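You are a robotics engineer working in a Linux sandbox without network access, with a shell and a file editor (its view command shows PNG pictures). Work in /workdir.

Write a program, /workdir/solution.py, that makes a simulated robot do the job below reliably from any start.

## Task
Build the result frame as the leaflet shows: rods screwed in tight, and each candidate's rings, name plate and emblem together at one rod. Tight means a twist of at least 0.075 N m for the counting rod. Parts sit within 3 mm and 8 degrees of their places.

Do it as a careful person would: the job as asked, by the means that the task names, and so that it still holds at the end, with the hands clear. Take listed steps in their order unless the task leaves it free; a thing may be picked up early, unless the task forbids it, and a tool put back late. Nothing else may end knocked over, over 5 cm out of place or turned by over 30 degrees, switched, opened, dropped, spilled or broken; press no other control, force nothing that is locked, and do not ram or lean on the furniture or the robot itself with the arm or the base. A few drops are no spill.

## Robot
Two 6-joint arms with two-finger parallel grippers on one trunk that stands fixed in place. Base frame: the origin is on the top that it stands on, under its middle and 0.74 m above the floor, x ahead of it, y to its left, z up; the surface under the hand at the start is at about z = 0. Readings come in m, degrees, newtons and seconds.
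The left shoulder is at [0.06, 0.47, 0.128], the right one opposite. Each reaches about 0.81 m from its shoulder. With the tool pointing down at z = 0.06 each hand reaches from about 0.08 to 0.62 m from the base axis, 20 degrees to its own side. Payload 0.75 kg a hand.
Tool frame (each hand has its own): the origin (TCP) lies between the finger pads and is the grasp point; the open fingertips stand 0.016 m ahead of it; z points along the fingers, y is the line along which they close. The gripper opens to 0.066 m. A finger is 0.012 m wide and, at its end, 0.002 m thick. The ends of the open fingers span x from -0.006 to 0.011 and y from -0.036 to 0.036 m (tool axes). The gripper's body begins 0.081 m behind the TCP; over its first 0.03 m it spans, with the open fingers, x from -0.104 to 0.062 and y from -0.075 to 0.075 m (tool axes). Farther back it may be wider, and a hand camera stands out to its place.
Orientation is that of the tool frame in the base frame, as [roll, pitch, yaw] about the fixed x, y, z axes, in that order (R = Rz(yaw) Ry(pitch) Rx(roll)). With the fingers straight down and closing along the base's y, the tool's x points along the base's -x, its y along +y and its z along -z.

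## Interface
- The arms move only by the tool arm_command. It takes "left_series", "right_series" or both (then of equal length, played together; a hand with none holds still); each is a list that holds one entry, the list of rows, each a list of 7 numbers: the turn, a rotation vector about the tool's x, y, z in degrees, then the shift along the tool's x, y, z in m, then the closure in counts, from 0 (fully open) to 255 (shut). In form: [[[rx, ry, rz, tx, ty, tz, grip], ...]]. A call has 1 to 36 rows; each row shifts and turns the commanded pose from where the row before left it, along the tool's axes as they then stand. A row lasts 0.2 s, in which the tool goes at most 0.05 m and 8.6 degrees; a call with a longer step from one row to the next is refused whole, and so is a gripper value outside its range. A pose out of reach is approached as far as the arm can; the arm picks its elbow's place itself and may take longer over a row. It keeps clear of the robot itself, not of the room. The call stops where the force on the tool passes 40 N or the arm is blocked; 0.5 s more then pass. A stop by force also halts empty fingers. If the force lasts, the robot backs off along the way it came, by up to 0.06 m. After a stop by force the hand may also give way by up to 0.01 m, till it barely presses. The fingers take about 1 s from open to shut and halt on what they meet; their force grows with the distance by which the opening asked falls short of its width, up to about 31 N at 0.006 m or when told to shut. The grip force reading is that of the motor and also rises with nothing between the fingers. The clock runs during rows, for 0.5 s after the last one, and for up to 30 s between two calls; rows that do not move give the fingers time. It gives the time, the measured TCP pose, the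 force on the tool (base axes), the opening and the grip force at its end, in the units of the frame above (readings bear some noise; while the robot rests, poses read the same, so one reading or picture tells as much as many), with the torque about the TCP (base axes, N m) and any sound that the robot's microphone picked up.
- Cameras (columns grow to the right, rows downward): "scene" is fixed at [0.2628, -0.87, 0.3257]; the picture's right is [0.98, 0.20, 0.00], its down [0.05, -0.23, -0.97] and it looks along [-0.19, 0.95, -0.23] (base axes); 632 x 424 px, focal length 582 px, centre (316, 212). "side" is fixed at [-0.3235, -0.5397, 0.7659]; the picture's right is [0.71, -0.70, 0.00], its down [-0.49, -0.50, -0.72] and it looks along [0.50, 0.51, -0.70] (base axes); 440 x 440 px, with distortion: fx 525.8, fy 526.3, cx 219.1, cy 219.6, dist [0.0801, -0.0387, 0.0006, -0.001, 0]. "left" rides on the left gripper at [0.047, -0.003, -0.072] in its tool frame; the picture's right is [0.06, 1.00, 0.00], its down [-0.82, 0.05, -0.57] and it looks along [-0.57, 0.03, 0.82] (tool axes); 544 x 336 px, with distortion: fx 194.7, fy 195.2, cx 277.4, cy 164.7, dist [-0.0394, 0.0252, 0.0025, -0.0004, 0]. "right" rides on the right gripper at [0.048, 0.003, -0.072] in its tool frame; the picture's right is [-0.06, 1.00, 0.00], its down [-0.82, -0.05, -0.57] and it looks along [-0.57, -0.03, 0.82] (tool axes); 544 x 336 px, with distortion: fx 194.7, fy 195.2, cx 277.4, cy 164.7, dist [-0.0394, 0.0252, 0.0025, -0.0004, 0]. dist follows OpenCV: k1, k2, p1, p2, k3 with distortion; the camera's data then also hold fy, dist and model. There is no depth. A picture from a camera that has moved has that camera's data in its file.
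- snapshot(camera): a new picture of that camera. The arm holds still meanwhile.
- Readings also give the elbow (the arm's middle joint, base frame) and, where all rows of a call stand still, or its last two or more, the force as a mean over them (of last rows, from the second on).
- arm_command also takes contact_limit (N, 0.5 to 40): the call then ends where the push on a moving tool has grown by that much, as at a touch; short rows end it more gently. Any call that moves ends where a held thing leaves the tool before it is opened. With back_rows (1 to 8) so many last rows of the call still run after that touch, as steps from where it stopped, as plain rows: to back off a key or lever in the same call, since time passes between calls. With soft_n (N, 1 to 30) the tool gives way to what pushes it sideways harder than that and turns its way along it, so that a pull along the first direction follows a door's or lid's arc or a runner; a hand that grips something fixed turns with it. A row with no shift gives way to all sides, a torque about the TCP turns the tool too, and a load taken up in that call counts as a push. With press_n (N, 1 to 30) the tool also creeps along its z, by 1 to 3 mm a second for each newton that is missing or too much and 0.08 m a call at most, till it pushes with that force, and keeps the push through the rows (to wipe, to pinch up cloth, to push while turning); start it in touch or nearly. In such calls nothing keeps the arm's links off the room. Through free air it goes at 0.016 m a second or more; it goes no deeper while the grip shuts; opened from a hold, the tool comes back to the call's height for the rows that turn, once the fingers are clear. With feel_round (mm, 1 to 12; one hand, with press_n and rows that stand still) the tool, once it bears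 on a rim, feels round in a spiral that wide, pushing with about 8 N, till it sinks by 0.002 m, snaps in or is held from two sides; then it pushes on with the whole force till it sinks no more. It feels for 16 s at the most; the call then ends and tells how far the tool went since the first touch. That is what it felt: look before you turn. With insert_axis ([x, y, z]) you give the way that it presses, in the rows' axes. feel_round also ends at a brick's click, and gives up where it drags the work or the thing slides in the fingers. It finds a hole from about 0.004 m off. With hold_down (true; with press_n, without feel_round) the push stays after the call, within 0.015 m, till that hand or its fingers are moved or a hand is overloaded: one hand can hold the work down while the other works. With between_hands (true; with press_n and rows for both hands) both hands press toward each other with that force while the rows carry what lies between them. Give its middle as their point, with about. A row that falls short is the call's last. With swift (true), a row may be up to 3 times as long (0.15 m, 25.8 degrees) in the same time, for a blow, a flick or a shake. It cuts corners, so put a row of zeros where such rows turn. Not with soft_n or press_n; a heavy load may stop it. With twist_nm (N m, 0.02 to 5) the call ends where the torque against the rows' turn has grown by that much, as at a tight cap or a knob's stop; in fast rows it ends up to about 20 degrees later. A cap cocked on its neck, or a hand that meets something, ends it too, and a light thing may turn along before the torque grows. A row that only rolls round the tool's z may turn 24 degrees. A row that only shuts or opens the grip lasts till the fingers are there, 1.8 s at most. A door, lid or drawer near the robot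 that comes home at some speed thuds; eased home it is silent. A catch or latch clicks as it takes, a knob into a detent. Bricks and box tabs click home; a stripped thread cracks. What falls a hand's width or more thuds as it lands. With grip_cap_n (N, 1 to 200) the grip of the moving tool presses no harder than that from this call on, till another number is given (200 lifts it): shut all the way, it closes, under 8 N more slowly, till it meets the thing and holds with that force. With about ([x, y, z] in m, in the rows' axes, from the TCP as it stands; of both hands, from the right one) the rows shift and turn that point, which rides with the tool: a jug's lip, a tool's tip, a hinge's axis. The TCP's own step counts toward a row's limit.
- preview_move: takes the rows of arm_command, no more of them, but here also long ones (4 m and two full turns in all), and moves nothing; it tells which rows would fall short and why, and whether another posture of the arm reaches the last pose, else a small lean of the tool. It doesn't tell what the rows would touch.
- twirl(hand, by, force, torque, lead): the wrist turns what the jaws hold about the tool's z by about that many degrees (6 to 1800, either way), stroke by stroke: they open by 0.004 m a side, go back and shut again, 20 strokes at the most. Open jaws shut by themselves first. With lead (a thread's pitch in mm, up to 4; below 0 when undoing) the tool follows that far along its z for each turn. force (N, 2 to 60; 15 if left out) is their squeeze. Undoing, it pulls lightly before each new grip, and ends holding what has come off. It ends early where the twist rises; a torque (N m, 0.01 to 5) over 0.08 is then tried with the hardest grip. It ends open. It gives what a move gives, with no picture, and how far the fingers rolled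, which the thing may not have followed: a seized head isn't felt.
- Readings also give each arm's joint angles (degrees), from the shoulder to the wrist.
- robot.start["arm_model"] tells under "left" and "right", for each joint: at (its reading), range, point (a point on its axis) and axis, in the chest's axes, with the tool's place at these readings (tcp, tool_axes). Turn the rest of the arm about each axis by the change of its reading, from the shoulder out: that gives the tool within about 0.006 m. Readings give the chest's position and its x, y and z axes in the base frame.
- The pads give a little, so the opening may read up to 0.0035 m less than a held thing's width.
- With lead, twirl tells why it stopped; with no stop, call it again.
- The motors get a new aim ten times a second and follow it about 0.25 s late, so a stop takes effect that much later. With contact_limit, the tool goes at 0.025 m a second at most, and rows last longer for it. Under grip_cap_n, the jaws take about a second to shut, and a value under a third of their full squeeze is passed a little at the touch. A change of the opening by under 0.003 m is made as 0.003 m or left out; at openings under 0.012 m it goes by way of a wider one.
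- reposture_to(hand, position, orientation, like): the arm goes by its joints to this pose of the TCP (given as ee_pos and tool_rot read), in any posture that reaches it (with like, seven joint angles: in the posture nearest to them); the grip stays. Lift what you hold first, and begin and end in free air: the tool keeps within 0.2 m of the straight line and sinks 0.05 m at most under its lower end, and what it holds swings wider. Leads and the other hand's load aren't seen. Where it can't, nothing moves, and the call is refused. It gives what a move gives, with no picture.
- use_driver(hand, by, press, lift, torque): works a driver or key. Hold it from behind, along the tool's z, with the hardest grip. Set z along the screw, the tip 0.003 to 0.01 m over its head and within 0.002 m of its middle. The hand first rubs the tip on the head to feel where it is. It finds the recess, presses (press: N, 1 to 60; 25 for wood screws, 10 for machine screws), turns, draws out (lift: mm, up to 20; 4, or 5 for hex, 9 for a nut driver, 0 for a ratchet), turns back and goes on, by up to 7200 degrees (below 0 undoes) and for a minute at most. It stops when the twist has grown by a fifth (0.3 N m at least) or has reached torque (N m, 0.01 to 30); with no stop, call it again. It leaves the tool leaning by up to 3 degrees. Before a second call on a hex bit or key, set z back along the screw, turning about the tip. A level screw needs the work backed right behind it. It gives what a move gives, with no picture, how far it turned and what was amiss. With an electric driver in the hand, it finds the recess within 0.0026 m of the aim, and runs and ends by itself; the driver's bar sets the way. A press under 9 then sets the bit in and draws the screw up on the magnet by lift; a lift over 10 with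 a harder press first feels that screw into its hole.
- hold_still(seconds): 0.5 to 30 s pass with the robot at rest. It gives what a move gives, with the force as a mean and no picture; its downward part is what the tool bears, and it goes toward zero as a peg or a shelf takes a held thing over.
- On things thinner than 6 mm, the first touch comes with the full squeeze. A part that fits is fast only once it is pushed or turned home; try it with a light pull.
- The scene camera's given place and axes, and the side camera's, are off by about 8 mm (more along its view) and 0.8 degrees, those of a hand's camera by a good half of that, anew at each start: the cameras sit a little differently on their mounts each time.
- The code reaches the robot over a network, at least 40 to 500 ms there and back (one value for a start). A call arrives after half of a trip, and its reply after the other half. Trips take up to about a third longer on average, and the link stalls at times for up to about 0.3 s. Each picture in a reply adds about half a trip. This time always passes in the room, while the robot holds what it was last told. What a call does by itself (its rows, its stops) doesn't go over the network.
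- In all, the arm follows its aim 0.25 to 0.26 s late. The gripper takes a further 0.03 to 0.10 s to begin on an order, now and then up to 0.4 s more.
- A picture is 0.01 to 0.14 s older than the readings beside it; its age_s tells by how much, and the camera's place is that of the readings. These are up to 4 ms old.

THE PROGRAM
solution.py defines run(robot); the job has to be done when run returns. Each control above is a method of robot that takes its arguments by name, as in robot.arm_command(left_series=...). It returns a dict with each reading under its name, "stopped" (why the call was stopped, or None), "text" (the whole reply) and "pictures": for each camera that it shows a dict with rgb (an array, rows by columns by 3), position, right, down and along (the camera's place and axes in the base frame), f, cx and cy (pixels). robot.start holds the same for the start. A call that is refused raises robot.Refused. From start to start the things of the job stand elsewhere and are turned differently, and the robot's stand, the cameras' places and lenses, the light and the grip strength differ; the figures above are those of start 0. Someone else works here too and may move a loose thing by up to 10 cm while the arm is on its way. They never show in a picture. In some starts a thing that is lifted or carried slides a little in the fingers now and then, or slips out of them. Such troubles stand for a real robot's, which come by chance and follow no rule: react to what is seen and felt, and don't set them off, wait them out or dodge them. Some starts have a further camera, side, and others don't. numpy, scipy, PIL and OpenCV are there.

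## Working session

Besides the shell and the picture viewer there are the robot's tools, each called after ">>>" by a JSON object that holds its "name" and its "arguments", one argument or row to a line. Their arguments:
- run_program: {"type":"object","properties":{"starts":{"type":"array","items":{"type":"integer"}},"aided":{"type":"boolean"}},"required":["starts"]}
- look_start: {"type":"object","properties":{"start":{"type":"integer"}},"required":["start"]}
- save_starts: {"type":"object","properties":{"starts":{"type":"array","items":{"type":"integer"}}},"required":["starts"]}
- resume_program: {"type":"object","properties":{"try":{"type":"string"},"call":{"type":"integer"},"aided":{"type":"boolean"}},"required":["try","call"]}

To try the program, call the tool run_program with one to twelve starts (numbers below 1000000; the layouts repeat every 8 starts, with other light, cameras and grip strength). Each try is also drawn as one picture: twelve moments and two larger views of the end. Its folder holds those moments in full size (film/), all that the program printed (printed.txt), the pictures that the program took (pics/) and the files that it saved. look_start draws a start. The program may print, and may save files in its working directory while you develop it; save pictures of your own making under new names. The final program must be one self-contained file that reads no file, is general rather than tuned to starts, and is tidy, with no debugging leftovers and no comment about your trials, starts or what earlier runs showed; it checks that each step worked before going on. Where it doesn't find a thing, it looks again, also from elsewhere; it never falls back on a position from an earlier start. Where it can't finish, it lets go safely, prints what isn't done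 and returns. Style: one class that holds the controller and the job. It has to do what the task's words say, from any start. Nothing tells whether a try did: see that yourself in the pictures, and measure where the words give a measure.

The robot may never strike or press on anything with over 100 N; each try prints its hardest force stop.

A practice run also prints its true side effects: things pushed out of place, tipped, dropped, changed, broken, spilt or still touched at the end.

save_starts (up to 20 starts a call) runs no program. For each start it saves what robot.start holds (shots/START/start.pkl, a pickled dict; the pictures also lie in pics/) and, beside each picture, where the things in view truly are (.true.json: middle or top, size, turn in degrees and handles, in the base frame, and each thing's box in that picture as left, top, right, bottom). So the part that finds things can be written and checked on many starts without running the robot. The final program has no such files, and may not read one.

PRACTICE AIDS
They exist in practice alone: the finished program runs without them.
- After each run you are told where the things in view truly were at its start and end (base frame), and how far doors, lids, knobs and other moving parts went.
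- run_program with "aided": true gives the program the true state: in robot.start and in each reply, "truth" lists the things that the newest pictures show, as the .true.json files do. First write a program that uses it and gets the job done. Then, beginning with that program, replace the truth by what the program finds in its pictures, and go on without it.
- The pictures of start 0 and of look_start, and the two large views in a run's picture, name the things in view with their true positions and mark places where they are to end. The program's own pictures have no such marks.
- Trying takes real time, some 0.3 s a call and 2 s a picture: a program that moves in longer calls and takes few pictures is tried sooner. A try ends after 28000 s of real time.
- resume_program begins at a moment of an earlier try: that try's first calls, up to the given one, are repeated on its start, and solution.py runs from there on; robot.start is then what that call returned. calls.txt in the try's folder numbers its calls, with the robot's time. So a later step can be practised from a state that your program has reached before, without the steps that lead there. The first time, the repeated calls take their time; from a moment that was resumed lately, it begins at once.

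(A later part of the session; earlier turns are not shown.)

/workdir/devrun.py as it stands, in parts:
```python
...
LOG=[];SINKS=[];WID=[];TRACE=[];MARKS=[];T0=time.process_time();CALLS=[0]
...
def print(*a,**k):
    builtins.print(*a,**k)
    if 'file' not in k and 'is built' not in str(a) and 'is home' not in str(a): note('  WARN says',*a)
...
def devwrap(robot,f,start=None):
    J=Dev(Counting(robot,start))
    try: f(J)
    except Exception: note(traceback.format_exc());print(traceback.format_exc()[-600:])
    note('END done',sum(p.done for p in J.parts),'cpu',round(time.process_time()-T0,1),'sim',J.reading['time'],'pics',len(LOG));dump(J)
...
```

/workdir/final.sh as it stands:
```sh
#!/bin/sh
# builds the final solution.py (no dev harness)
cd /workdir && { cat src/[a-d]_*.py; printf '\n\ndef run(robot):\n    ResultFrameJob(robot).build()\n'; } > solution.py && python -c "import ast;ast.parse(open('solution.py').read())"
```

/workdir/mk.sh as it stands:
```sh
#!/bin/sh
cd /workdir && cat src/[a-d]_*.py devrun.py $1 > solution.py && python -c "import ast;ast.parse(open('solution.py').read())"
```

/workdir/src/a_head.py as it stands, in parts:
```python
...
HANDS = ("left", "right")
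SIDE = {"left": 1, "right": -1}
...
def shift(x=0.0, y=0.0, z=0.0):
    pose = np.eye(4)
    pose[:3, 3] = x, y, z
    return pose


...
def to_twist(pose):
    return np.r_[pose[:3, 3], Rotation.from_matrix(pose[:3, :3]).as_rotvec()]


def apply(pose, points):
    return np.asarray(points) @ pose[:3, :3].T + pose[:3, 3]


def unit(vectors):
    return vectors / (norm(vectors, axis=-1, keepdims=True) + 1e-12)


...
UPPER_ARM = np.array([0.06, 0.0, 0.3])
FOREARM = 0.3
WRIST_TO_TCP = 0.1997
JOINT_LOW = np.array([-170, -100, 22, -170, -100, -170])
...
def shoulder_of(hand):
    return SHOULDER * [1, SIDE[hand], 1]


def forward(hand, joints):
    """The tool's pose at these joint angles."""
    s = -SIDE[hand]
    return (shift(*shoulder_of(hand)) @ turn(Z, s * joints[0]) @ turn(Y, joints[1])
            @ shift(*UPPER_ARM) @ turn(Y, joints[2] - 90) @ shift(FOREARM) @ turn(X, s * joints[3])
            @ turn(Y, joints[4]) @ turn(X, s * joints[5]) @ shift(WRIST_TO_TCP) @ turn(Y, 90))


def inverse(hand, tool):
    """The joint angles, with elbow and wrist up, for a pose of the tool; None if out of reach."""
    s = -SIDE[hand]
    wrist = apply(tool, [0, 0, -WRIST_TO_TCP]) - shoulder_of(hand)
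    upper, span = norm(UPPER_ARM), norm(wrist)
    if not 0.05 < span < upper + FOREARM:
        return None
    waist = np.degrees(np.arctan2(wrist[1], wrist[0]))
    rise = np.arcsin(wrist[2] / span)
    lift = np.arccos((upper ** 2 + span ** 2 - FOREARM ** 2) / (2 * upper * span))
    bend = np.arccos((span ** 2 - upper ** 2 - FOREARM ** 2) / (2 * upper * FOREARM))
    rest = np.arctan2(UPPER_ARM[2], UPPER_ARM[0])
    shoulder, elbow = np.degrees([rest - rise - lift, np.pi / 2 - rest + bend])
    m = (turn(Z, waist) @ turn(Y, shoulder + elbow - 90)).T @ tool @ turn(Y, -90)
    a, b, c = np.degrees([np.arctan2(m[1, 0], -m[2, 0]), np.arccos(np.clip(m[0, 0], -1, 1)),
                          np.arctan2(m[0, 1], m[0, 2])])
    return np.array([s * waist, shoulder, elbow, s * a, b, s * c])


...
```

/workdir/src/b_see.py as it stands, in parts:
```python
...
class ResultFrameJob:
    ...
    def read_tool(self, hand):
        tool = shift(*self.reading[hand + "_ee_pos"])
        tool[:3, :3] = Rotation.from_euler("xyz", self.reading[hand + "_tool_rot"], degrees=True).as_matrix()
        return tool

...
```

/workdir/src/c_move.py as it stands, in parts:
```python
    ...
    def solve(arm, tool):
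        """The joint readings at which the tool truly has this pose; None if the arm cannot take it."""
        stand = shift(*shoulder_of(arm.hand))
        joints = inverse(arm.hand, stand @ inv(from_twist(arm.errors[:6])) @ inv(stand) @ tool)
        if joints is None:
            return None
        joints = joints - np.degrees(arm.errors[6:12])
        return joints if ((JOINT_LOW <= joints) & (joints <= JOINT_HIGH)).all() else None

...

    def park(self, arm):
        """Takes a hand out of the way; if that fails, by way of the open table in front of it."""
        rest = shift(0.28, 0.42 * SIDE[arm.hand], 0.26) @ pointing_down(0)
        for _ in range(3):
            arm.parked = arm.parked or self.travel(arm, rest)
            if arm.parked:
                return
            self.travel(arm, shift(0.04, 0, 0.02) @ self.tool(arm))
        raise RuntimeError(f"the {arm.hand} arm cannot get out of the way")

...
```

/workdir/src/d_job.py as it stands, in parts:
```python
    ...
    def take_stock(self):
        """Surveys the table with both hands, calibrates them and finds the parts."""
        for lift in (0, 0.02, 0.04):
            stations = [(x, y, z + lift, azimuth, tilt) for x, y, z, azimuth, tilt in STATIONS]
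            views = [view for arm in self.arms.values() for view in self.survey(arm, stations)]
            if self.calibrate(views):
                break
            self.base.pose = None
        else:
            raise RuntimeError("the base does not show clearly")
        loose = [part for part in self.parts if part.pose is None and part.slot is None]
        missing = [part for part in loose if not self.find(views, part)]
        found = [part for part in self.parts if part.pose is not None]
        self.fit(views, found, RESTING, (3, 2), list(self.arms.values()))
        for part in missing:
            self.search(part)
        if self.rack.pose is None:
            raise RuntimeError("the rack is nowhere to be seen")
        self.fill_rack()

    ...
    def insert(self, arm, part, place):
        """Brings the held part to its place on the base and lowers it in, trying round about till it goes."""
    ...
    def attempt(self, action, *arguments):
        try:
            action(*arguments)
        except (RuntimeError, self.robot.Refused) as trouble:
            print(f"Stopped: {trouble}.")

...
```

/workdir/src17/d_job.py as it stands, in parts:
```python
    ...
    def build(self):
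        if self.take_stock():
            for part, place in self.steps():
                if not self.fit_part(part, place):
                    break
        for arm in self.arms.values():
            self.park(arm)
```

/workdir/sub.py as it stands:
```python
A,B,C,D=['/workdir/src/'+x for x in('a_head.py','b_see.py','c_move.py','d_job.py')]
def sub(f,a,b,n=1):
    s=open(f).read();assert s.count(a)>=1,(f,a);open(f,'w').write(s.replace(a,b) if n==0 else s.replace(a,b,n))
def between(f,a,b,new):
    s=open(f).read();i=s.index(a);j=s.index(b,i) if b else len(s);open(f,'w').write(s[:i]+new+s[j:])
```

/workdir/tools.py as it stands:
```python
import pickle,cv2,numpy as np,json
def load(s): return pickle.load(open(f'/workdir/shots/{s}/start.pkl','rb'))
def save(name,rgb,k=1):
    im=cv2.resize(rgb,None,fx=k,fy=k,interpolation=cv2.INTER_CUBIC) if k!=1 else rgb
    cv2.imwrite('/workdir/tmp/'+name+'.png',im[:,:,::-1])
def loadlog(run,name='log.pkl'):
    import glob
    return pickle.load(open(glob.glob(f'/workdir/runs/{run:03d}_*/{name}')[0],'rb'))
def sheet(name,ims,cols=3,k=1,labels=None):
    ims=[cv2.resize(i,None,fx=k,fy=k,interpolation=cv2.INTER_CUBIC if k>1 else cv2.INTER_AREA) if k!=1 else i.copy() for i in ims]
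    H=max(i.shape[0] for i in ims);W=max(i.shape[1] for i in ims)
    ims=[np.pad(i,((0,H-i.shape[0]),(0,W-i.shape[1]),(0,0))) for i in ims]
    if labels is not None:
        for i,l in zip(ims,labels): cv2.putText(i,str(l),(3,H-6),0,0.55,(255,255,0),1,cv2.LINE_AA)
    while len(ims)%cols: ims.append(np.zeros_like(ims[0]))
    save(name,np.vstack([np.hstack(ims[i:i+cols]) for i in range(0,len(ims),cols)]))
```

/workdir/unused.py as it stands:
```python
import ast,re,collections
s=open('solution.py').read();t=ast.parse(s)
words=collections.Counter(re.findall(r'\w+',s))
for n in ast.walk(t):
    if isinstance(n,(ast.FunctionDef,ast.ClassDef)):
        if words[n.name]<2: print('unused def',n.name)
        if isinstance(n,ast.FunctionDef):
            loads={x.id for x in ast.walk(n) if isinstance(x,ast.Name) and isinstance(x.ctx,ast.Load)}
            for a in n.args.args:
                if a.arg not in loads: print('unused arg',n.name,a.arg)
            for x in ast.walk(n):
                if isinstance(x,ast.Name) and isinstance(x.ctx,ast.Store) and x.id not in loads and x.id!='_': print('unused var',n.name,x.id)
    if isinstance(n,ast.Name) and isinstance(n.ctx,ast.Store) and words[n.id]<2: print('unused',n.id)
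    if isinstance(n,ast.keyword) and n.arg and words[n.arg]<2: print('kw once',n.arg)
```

```bash
cd /workdir && cat > st1.py <<'EOF'
from dv import *
np.set_printoptions(precision=1,suppress=True)
for s in sorted(int(x) for x in os.listdir('shots')):
    r=pickle.load(open(f'shots/{s}/start.pkl','rb'));J=ResultFrameJob.__new__(ResultFrameJob);J.reading=r;o=[]
    for h in HANDS:
        t=J.read_tool(h);w=apply(t,[0,0,-WRIST_TO_TCP])-shoulder_of(h);q=np.delete(r[h+'_joint angles'],2)
        e=to_twist(inv(forward(h,q))@t)
        o.append(f"{(t[:3,3]*1e3).round()} span {norm(w)*1e3:.1f} elb {q[2]} fkerr {norm(e[:3])*1e3:.1f}")
    print(s,' | '.join(o))
r=pickle.load(open('shots/87/start.pkl','rb'));print({k:v for k,v in r.items() if k.startswith('left')});print([(j['at'],j['range']) for j in r['arm_model']['left']['joints']] if 'joints' in r['arm_model']['left'] else r['arm_model']['left'])
EOF
python st1.py
```

```text
0 [340.  90. 217.] span 557.7 elb 57.2 fkerr 0.7 | [ 299. -190.  261.] span 499.3 elb 80.2 fkerr 0.5
1 [333. 116. 218.] span 536.9 elb 66.5 fkerr 0.6 | [ 308. -171.  241.] span 502.1 elb 79.2 fkerr 0.7
2 [324. 142. 271.] span 546.2 elb 62.5 fkerr 0.7 | [ 396. -469.  263.] span 477.4 elb 87.3 fkerr 0.4
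3 [275.  89. 273.] span 560.5 elb 55.8 fkerr 0.7 | [ 322. -143.  240.] span 525.5 elb 70.9 fkerr 0.9
4 [320. 150. 252.] span 527.5 elb 70.1 fkerr 0.3 | [ 320. -146.  218.] span 510.3 elb 76.4 fkerr 0.8
5 [331. 122. 239.] span 542.8 elb 63.9 fkerr 0.4 | [ 302. -183.  270.] span 510.9 elb 76.2 fkerr 0.8
6 [330. 125. 218.] span 528.9 elb 69.7 fkerr 0.4 | [276. -81. 258.] span 557.3 elb 57.4 fkerr 0.5
7 [286.  24. 217.] span 581.9 elb 43.5 fkerr 0.8 | [ 394. -470.  212.] span 442.1 elb 97.5 fkerr 0.4
8 [339.  97. 218.] span 552.2 elb 59.9 fkerr 0.7 | [ 365. -203.  218.] span 501.7 elb 79.3 fkerr 0.8
9 [346.  63. 217.] span 579.6 elb 45.1 fkerr 0.7 | [ 300. -186.  292.] span 523.3 elb 71.7 fkerr 0.4
10 [333. 118. 267.] span 563.0 elb 54.7 fkerr 0.4 | [ 395. -469.  260.] span 474.2 elb 88.2 fkerr 0.9
11 [333. 116. 217.] span 536.1 elb 66.7 fkerr 0.5 | [ 311. -166.  265.] span 521.7 elb 72.4 fkerr 0.5
12 [364. 206. 219.] span 499.7 elb 80.2 fkerr 0.2 | [ 336. -101.  217.] span 548.2 elb 61.7 fkerr 0.4
13 [328. 130. 218.] span 524.4 elb 71.4 fkerr 0.6 | [ 328. -128.  244.] span 541.0 elb 64.7 fkerr 0.6
14 [333. 116. 217.] span 536.3 elb 66.7 fkerr 0.7 | [ 320. -147.  218.] span 509.8 elb 76.6 fkerr 0.8
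15 [287.  -0. 217.] span 600.7 elb 26.1 fkerr 0.3 | [ 394. -469.  213.] span 442.0 elb 97.5 fkerr 0.6
70 [318. 153. 218.] span 504.7 elb 78.4 fkerr 0.3 | [ 318. -152.  219.] span 505.7 elb 78.0 fkerr 0.5
71 [350.  34. 217.] span 602.6 elb 22.9 fkerr 0.6 | [ 394. -470.  212.] span 441.8 elb 97.6 fkerr 0.5
72 [329. 128. 218.] span 526.4 elb 70.6 fkerr 0.2 | [ 312. -166.  267.] span 523.4 elb 71.6 fkerr 0.6
73 [338. 100. 253.] span 569.1 elb 51.4 fkerr 0.4 | [ 314. -159.  218.] span 499.2 elb 80.3 fkerr 0.6
74 [334. 113. 254.] span 560.1 elb 56.0 fkerr 0.5 | [ 395. -469.  247.] span 465.9 elb 90.7 fkerr 0.6
75 [343.  85. 252.] span 580.8 elb 44.4 fkerr 0.2 | [ 309. -170.  247.] span 507.1 elb 77.5 fkerr 0.9
76 [327. 134. 218.] span 521.7 elb 72.4 fkerr 0.5 | [ 314. -160.  242.] span 512.1 elb 75.7 fkerr 0.7
77 [330. 123. 218.] span 530.5 elb 69.0 fkerr 0.4 | [ 319. -149.  218.] span 507.8 elb 77.3 fkerr 0.7
78 [316. 159. 276.] span 535.8 elb 66.8 fkerr 0.5 | [275. -86. 268.] span 559.4 elb 56.4 fkerr 0.8
79 [348.  55. 217.] span 586.1 elb 40.6 fkerr 0.4 | [ 394. -470.  212.] span 441.8 elb 97.6 fkerr 0.5
80 [341.  90. 255.] span 578.5 elb 45.8 fkerr 0.6 | [ 314. -161.  265.] span 526.0 elb 70.7 fkerr 0.5
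81 [284.  50. 266.] span 587.7 elb 39.3 fkerr 0.4 | [ 311. -165.  218.] span 494.0 elb 82.0 fkerr 0.6
82 [329. 127. 247.] span 543.9 elb 63.5 fkerr 0.5 | [ 395. -469.  240.] span 460.8 elb 92.2 fkerr 0.3
83 [344.  78. 217.] span 567.7 elb 52.1 fkerr 0.8 | [ 324. -138.  254.] span 537.8 elb 66.0 fkerr 0.6
84 [366. 202. 218.] span 503.2 elb 79.0 fkerr 0.7 | [ 325. -135.  261.] span 545.1 elb 62.9 fkerr 0.9
85 [317. 155. 219.] span 503.6 elb 78.9 fkerr 0.5 | [ 311. -167.  262.] span 519.1 elb 73.3 fkerr 0.7
86 [332. 120. 217.] span 533.1 elb 67.8 fkerr 0.6 | [ 332. -118.  246.] span 551.3 elb 60.1 fkerr 0.7
87 [287.  -7. 217.] span 606.0 elb 11.6 fkerr 0.9 | [ 395. -470.  213.] span 442.3 elb 97.5 fkerr 0.5
88 [340.  94. 246.] span 569.0 elb 51.3 fkerr 0.7 | [ 322. -144.  218.] span 512.8 elb 75.6 fkerr 0.5
89 [342.  82. 217.] span 564.1 elb 54.2 fkerr 0.3 | [ 313. -164.  288.] span 538.9 elb 65.5 fkerr 0.6
{'left_ee_pos': [0.2874, -0.0074, 0.2166], 'left_tool_rot': [178.9, -0.5, 179.5], 'left_wrist_force': [-0.4, 0.0, -0.5], 'left_moment': [0.04, 0.05, -0.03], 'left_width': 0.066, 'left_grasp_force': 0.0, 'left_joint angles': [64.6, 50.2, 0.0, 11.6, 0.0, 119.4, 64.0], 'left_elbow': [0.1747, 0.228, 0.2741]}
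{'at': [64.55, 50.17, 0.0, 11.63, 0.02, 119.39, 64.02], 'range': [[-175.0, 175.0], [-104.0, 70.0], [0.0, 0.0], [2.0, 178.0], [-175.0, 175.0], [-105.0, 126.0], [-175.0, 175.0]], 'point': [[0.06, 0.47, -0.048], [0.06, 0.47, 0.0], [0.06, 0.47, 0.0], [0.1754, 0.2275, 0.1465], [0.2511, 0.0684, 0.241], [0.289, -0.0112, 0.2883], [0.288, -0.0093, 0.1835]], 'axis': [[0.0, 0.0, -1.0], [0.903, 0.4297, 0.0], [0.0, 0.0, 0.0], [0.903, 0.4297, 0.0], [-0.3786, 0.7958, -0.4726], [0.9031, 0.4295, -0.0004], [0.0092, -0.0185, 0.9998]], 'slides': [False, False, False, False, False, False, False], 'tcp': [0.2872, -0.0075, 0.0886], 'tool_axes': [[-0.9999, 0.0087, 0.0086], [0.0089, 0.9998, 0.0184], [-0.0084, 0.0185, -0.9998]]}
```

```bash
cd /workdir && cat > ed11.py <<'EOF'
from sub import *
sub(A,'''    """The joint angles, with elbow and wrist up, for a pose of the tool; None if out of reach."""
    s = -SIDE[hand]
    wrist = apply(tool, [0, 0, -WRIST_TO_TCP]) - shoulder_of(hand)
    upper, span = norm(UPPER_ARM), norm(wrist)
    if not 0.05 < span < upper + FOREARM:
        return None
    waist = np.degrees(np.arctan2(wrist[1], wrist[0]))
    rise = np.arcsin(wrist[2] / span)
''','''    """The joint angles, with elbow and wrist up, that come nearest to a pose of the tool."""
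    s = -SIDE[hand]
    wrist = apply(tool, [0, 0, -WRIST_TO_TCP]) - shoulder_of(hand)
    upper = norm(UPPER_ARM)
    span = np.clip(norm(wrist), 0.05, upper + FOREARM - 1e-6)
    waist = np.degrees(np.arctan2(wrist[1], wrist[0]))
    rise = np.arctan2(wrist[2], norm(wrist[:2]))
''')
sub(C,'''        if joints is None:
            return None
        joints = joints - np.degrees(arm.errors[6:12])
''','''        joints = joints - np.degrees(arm.errors[6:12])
''')
sub(C,'''    def park(self, arm):
''','''    def bend(self, arm):
        """Draws a stretched arm in by its joints, since rows cannot tell a straight elbow which way to go."""
        tool = self.read_tool(arm.hand)
        tool = shift(*0.05 * unit((shoulder_of(arm.hand) - tool[:3, 3]) * [1, 1, 0])) @ tool
        self.reading = self.robot.reposture_to(
            hand=arm.hand, position=tool[:3, 3].tolist(), orientation=self.reading[arm.hand + "_tool_rot"],
            like=np.insert(inverse(arm.hand, tool), 2, 0).tolist())
        arm.command = arm.expected = self.joints(arm)

    def park(self, arm):
''')
sub(D,'''        for lift in (0, 0.02, 0.04):
''','''        for arm in self.arms.values():
            if self.joints(arm)[2] < JOINT_LOW[2]:
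                self.attempt(self.bend, arm)
        for lift in (0, 0.02, 0.04):
''')
EOF
python ed11.py; grep -n "inverse(" src/*.py; rm -rf shots/7[0-9] shots/8[0-689]
```

```text
src/a_head.py:91:def inverse(hand, tool):
src/b_see.py:82:            command=inverse(hand, tool), expected=inverse(hand, tool), slack=np.zeros(6),
src/b_see.py:121:        joints = inverse(arm.hand, camera_pose(picture) @ inv(arm.mount))
src/c_move.py:5:        return inverse(arm.hand, self.read_tool(arm.hand))
src/c_move.py:17:        joints = inverse(arm.hand, stand @ inv(from_twist(arm.errors[:6])) @ inv(stand) @ tool)
src/c_move.py:210:            like=np.insert(inverse(arm.hand, tool), 2, 0).tolist())
```

>>> {"name": "save_starts", "arguments": {
  "starts": [1007,1015,1023,1031,1039,1047,1055,1063,1071,1079,1087,1095,1001,1009,1017,1003,1011,1000,1008,1006]
}}

```text
shots/1007: start.pkl, pics/000_scene.true.json, pics/000_right.true.json, pics/000_left.true.json, pics/000_side.true.json
shots/1015: start.pkl, pics/000_scene.true.json, pics/000_right.true.json, pics/000_left.true.json, pics/000_side.true.json
shots/1023: start.pkl, pics/000_scene.true.json, pics/000_right.true.json, pics/000_left.true.json, pics/000_side.true.json
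shots/1031: start.pkl, pics/000_scene.true.json, pics/000_right.true.json, pics/000_left.true.json, pics/000_side.true.json
shots/1039: start.pkl, pics/000_scene.true.json, pics/000_right.true.json, pics/000_left.true.json, pics/000_side.true.json
shots/1047: start.pkl, pics/000_scene.true.json, pics/000_right.true.json, pics/000_left.true.json, pics/000_side.true.json
shots/1055: start.pkl, pics/000_scene.true.json, pics/000_right.true.json, pics/000_left.true.json, pics/000_side.true.json
shots/1063: start.pkl, pics/000_scene.true.json, pics/000_right.true.json, pics/000_left.true.json, pics/000_side.true.json
shots/1071: start.pkl, pics/000_scene.true.json, pics/000_right.true.json, pics/000_left.true.json, pics/000_side.true.json
shots/1079: start.pkl, pics/000_scene.true.json, pics/000_right.true.json, pics/000_left.true.json, pics/000_side.true.json
shots/1087: start.pkl, pics/000_scene.true.json, pics/000_right.true.json, pics/000_left.true.json, pics/000_side.true.json
shots/1095: start.pkl, pics/000_scene.true.json, pics/000_right.true.json, pics/000_left.true.json, pics/000_side.true.json
shots/1001: start.pkl, pics/000_scene.true.json, pics/000_right.true.json, pics/000_left.true.json, pics/000_side.true.json
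shots/1009: start.pkl, pics/000_scene.true.json, pics/000_right.true.json, pics/000_left.true.json, pics/000_side.true.json
shots/1017: start.pkl, pics/000_scene.true.json, pics/000_right.true.json, pics/000_left.true.json, pics/000_side.true.json
shots/1003: start.pkl, pics/000_scene.true.json, pics/000_right.true.json, pics/000_left.true.json, pics/000_side.true.json
shots/1011: start.pkl, pics/000_scene.true.json, pics/000_right.true.json, pics/000_left.true.json, pics/000_side.true.json
shots/1000: start.pkl, pics/000_scene.true.json, pics/000_right.true.json, pics/000_left.true.json, pics/000_side.true.json
shots/1008: start.pkl, pics/000_scene.true.json, pics/000_right.true.json, pics/000_left.true.json, pics/000_side.true.json
shots/1006: start.pkl, pics/000_scene.true.json, pics/000_right.true.json, pics/000_left.true.json, pics/000_side.true.json
```

```bash
cd /workdir && python st1.py | tail -20
```

```text
1003 [331. 124. 245.] span 546.2 elb 62.7 fkerr 0.8 | [ 355. -219.  219.] span 487.8 elb 83.9 fkerr 0.7
1006 [329. 128. 218.] span 526.6 elb 70.5 fkerr 0.3 | [ 326. -135.  218.] span 520.4 elb 72.8 fkerr 0.6
1007 [287.   7. 217.] span 595.4 elb 32.6 fkerr 0.6 | [ 394. -470.  212.] span 441.6 elb 97.6 fkerr 0.6
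1008 [331. 123. 248.] span 547.6 elb 61.9 fkerr 0.3 | [ 314. -162.  266.] span 525.7 elb 70.8 fkerr 0.6
1009 [281.  66. 272.] span 578.3 elb 46.0 fkerr 0.7 | [ 316. -155.  218.] span 502.8 elb 79.0 fkerr 0.6
1011 [344.  79. 217.] span 567.1 elb 52.5 fkerr 0.4 | [ 300. -186.  260.] span 500.5 elb 79.8 fkerr 0.4
1015 [348.  51. 217.] span 589.0 elb 38.3 fkerr 0.2 | [ 394. -470.  212.] span 441.7 elb 97.6 fkerr 0.5
1017 [343.  82. 217.] span 564.2 elb 54.0 fkerr 0.2 | [ 298. -189.  256.] span 495.8 elb 81.3 fkerr 0.5
1023 [287.  -3. 217.] span 603.3 elb 21.5 fkerr 0.4 | [ 394. -470.  212.] span 442.1 elb 97.5 fkerr 0.4
1031 [287.  16. 217.] span 587.9 elb 39.2 fkerr 0.4 | [ 394. -470.  213.] span 442.1 elb 97.5 fkerr 0.7
1039 [287.  12. 217.] span 590.6 elb 36.8 fkerr 0.4 | [ 394. -470.  212.] span 441.6 elb 97.6 fkerr 0.5
1047 [351.  33. 217.] span 602.8 elb 22.8 fkerr 0.6 | [ 395. -469.  212.] span 441.8 elb 97.6 fkerr 0.6
1055 [287.  -8. 216.] span 605.6 elb 13.2 fkerr 0.5 | [ 394. -469.  213.] span 441.9 elb 97.5 fkerr 0.6
1063 [285.  43. 270.] span 595.3 elb 32.9 fkerr 0.8 | [ 396. -470.  265.] span 477.9 elb 87.0 fkerr 0.6
1071 [394. 471. 202.] span 435.1 elb 99.4 fkerr 0.4 | [ 394. -470.  202.] span 434.9 elb 99.5 fkerr 0.4
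1079 [287.   8. 217.] span 593.9 elb 33.9 fkerr 0.6 | [ 394. -470.  212.] span 442.0 elb 97.5 fkerr 0.8
1087 [287.   8. 217.] span 594.5 elb 33.4 fkerr 0.7 | [ 394. -470.  212.] span 441.8 elb 97.6 fkerr 0.2
1095 [394. 471. 202.] span 435.1 elb 99.4 fkerr 0.6 | [ 394. -470.  202.] span 434.9 elb 99.5 fkerr 0.4
{'left_ee_pos': [0.2874, -0.0074, 0.2166], 'left_tool_rot': [178.9, -0.5, 179.5], 'left_wrist_force': [-0.4, 0.0, -0.5], 'left_moment': [0.04, 0.05, -0.03], 'left_width': 0.066, 'left_grasp_force': 0.0, 'left_joint angles': [64.6, 50.2, 0.0, 11.6, 0.0, 119.4, 64.0], 'left_elbow': [0.1747, 0.228, 0.2741]}
{'at': [64.55, 50.17, 0.0, 11.63, 0.02, 119.39, 64.02], 'range': [[-175.0, 175.0], [-104.0, 70.0], [0.0, 0.0], [2.0, 178.0], [-175.0, 175.0], [-105.0, 126.0], [-175.0, 175.0]], 'point': [[0.06, 0.47, -0.048], [0.06, 0.47, 0.0], [0.06, 0.47, 0.0], [0.1754, 0.2275, 0.1465], [0.2511, 0.0684, 0.241], [0.289, -0.0112, 0.2883], [0.288, -0.0093, 0.1835]], 'axis': [[0.0, 0.0, -1.0], [0.903, 0.4297, 0.0], [0.0, 0.0, 0.0], [0.903, 0.4297, 0.0], [-0.3786, 0.7958, -0.4726], [0.9031, 0.4295, -0.0004], [0.0092, -0.0185, 0.9998]], 'slides': [False, False, False, False, False, False, False], 'tcp': [0.2872, -0.0075, 0.0886], 'tool_axes': [[-0.9999, 0.0087, 0.0086], [0.0089, 0.9998, 0.0184], [-0.0084, 0.0185, -0.9998]]}
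```

```bash
cd /workdir; cat > x14.py <<'EOF'
def f(J):
    b=J.bend
    def bend(a): b(a);print('bent',J.joints(a),J.reading['stopped'],J.reading['left_ee_pos'])
    J.bend=bend;J.take_stock()
    print('found',sum(p.pose is not None for p in J.parts),len(LOG),[np.abs(t[4]-t[7]).max().round(1) for t in TRACE[:5]])
def run(robot):
    devwrap(robot,f);raise KeyError('dev')
EOF
./mk.sh x14.py
```

```text
(no output)
```

>>> {"name": "run_program", "arguments": {
  "starts": [87],
  "aided": true
}}

```text
start 87: the program crashed; ended at 66 s after 39 calls; force stops 0; side effects: none; picture: runs/037_start87/film.png
truly, at the start (base frame, m): frame base middle [0.135, -0.01, 0.019], turned -82.0 degrees; vote ring middle [0.338, 0.166, 0.008], turned -96.0 degrees; vote ring middle [0.33, 0.26, 0.008], turned -102.0 degrees; vote ring middle [0.274, 0.33, 0.008], turned -75.0 degrees; vote ring middle [0.21, 0.423, 0.008], turned -130.0 degrees; vote ring middle [0.264, 0.188, 0.008], turned -76.0 degrees; name plate middle [0.002, -0.134, 0.015], turned -101.0 degrees; star emblem middle [0.159, -0.232, 0.032], turned -66.0 degrees; vote ring middle [0.241, 0.257, 0.008], turned -100.0 degrees; vote ring middle [0.206, 0.339, 0.008], turned -100.0 degrees; vote ring middle [-0.013, 0.113, 0.008], turned -111.0 degrees; name plate middle [0.096, -0.271, 0.015], turned -123.0 degrees; tree emblem middle [0.182, -0.357, 0.031], turned -129.0 degrees; vote ring middle [0.177, 0.215, 0.008], turned -96.0 degrees; vote ring middle [0.088, 0.2, 0.008], turned -76.0 degrees; name plate middle [-0.005, -0.278, 0.015], turned -128.0 degrees
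truly, at the end (base frame, m): frame base middle [0.135, -0.01, 0.019], turned -82.0 degrees; vote ring middle [0.338, 0.166, 0.008], turned -96.0 degrees; vote ring middle [0.33, 0.26, 0.008], turned -102.0 degrees; vote ring middle [0.274, 0.33, 0.008], turned -75.0 degrees; vote ring middle [0.21, 0.423, 0.008], turned -130.0 degrees; vote ring middle [0.264, 0.188, 0.008], turned -76.0 degrees; name plate middle [0.002, -0.134, 0.015], turned -101.0 degrees; star emblem middle [0.159, -0.232, 0.032], turned -66.0 degrees; vote ring middle [0.241, 0.257, 0.008], turned -100.0 degrees; vote ring middle [0.206, 0.339, 0.008], turned -100.0 degrees; vote ring middle [-0.013, 0.113, 0.008], turned -111.0 degrees; name plate middle [0.096, -0.271, 0.015], turned -123.0 degrees; tree emblem middle [0.182, -0.357, 0.031], turned -129.0 degrees; vote ring middle [0.177, 0.215, 0.008], turned -96.0 degrees; vote ring middle [0.088, 0.2, 0.008], turned -76.0 degrees; name plate middle [-0.005, -0.278, 0.015], turned -128.0 degrees
bent [64.6 28.  55.3 -0.1 99.9 64.3] None [0.2665, 0.0358, 0.2002]
found 22 18 [np.float64(0.6), np.float64(1.9), np.float64(0.3), np.float64(1.4), np.float64(0.3)]
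Traceback (most recent call last):
  File "solution.py", line 1653, in run
    devwrap(robot,f);raise KeyError('dev')
                     ^^^^^^^^^^^^^^^^^^^^^
KeyError: 'dev'
```

```bash
cd /workdir && cat > ed12.py <<'EOF'
from sub import *
between(C,'''        tool = self.read_tool(arm.hand)
        tool = shift(*0.05''','''    def park(''','''        tool = self.read_tool(arm.hand)
        tool = shift(*0.05 * unit((shoulder_of(arm.hand) - tool[:3, 3]) * [1, 1, 0])) @ tool
        joints = inverse(arm.hand, tool)
        self.reading = self.robot.reposture_to(
            hand=arm.hand, position=tool[:3, 3].tolist(), orientation=self.reading[arm.hand + "_tool_rot"],
            like=np.insert(joints, 2, 0).tolist())
        arm.command, arm.expected = joints, self.joints(arm)

''')
EOF
python ed12.py; ./mk.sh x14.py
```

```text
(no output)
```

>>> {"name": "run_program", "arguments": {
  "starts": [87],
  "aided": true
}}

```text
start 87: the program crashed; ended at 66 s after 39 calls; force stops 0; side effects: none; picture: runs/038_start87/film.png
truly, at the start (base frame, m): frame base middle [0.135, -0.01, 0.019], turned -82.0 degrees; vote ring middle [0.338, 0.166, 0.008], turned -96.0 degrees; vote ring middle [0.33, 0.26, 0.008], turned -102.0 degrees; vote ring middle [0.274, 0.33, 0.008], turned -75.0 degrees; vote ring middle [0.21, 0.423, 0.008], turned -130.0 degrees; vote ring middle [0.264, 0.188, 0.008], turned -76.0 degrees; name plate middle [0.002, -0.134, 0.015], turned -101.0 degrees; star emblem middle [0.159, -0.232, 0.032], turned -66.0 degrees; vote ring middle [0.241, 0.257, 0.008], turned -100.0 degrees; vote ring middle [0.206, 0.339, 0.008], turned -100.0 degrees; vote ring middle [-0.013, 0.113, 0.008], turned -111.0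 degrees; name plate middle [0.096, -0.271, 0.015], turned -123.0 degrees; tree emblem middle [0.182, -0.357, 0.031], turned -129.0 degrees; vote ring middle [0.177, 0.215, 0.008], turned -96.0 degrees; vote ring middle [0.088, 0.2, 0.008], turned -76.0 degrees; name plate middle [-0.005, -0.278, 0.015], turned -128.0 degrees
truly, at the end (base frame, m): frame base middle [0.135, -0.01, 0.019], turned -82.0 degrees; vote ring middle [0.338, 0.166, 0.008], turned -96.0 degrees; vote ring middle [0.33, 0.26, 0.008], turned -102.0 degrees; vote ring middle [0.274, 0.33, 0.008], turned -75.0 degrees; vote ring middle [0.21, 0.423, 0.008], turned -130.0 degrees; vote ring middle [0.264, 0.188, 0.008], turned -76.0 degrees; name plate middle [0.002, -0.134, 0.015], turned -101.0 degrees; star emblem middle [0.159, -0.232, 0.032], turned -66.0 degrees; vote ring middle [0.241, 0.257, 0.008], turned -100.0 degrees; vote ring middle [0.206, 0.339, 0.008], turned -100.0 degrees; vote ring middle [-0.013, 0.113, 0.008], turned -111.0 degrees; name plate middle [0.096, -0.271, 0.015], turned -123.0 degrees; tree emblem middle [0.182, -0.357, 0.031], turned -129.0 degrees; vote ring middle [0.177, 0.215, 0.008], turned -96.0 degrees; vote ring middle [0.088, 0.2, 0.008], turned -76.0 degrees; name plate middle [-0.005, -0.278, 0.015], turned -128.0 degrees
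bent [64.6 28.2 55.2  0.1 99.9 64.1] None [0.2663, 0.0354, 0.1997]
found 22 18 [np.float64(0.7), np.float64(1.5), np.float64(0.3), np.float64(0.5), np.float64(0.4)]
Traceback (most recent call last):
  File "solution.py", line 1654, in run
    devwrap(robot,f);raise KeyError('dev')
                     ^^^^^^^^^^^^^^^^^^^^^
KeyError: 'dev'
```

```bash
cd /workdir && ./final.sh && awk 'length>120' solution.py; python unused.py | head -4; cp solution.py final39.py; cp -r src src39
```

```text
unused def run
unused def __init__
unused var guesses score
unused var guesses score
```

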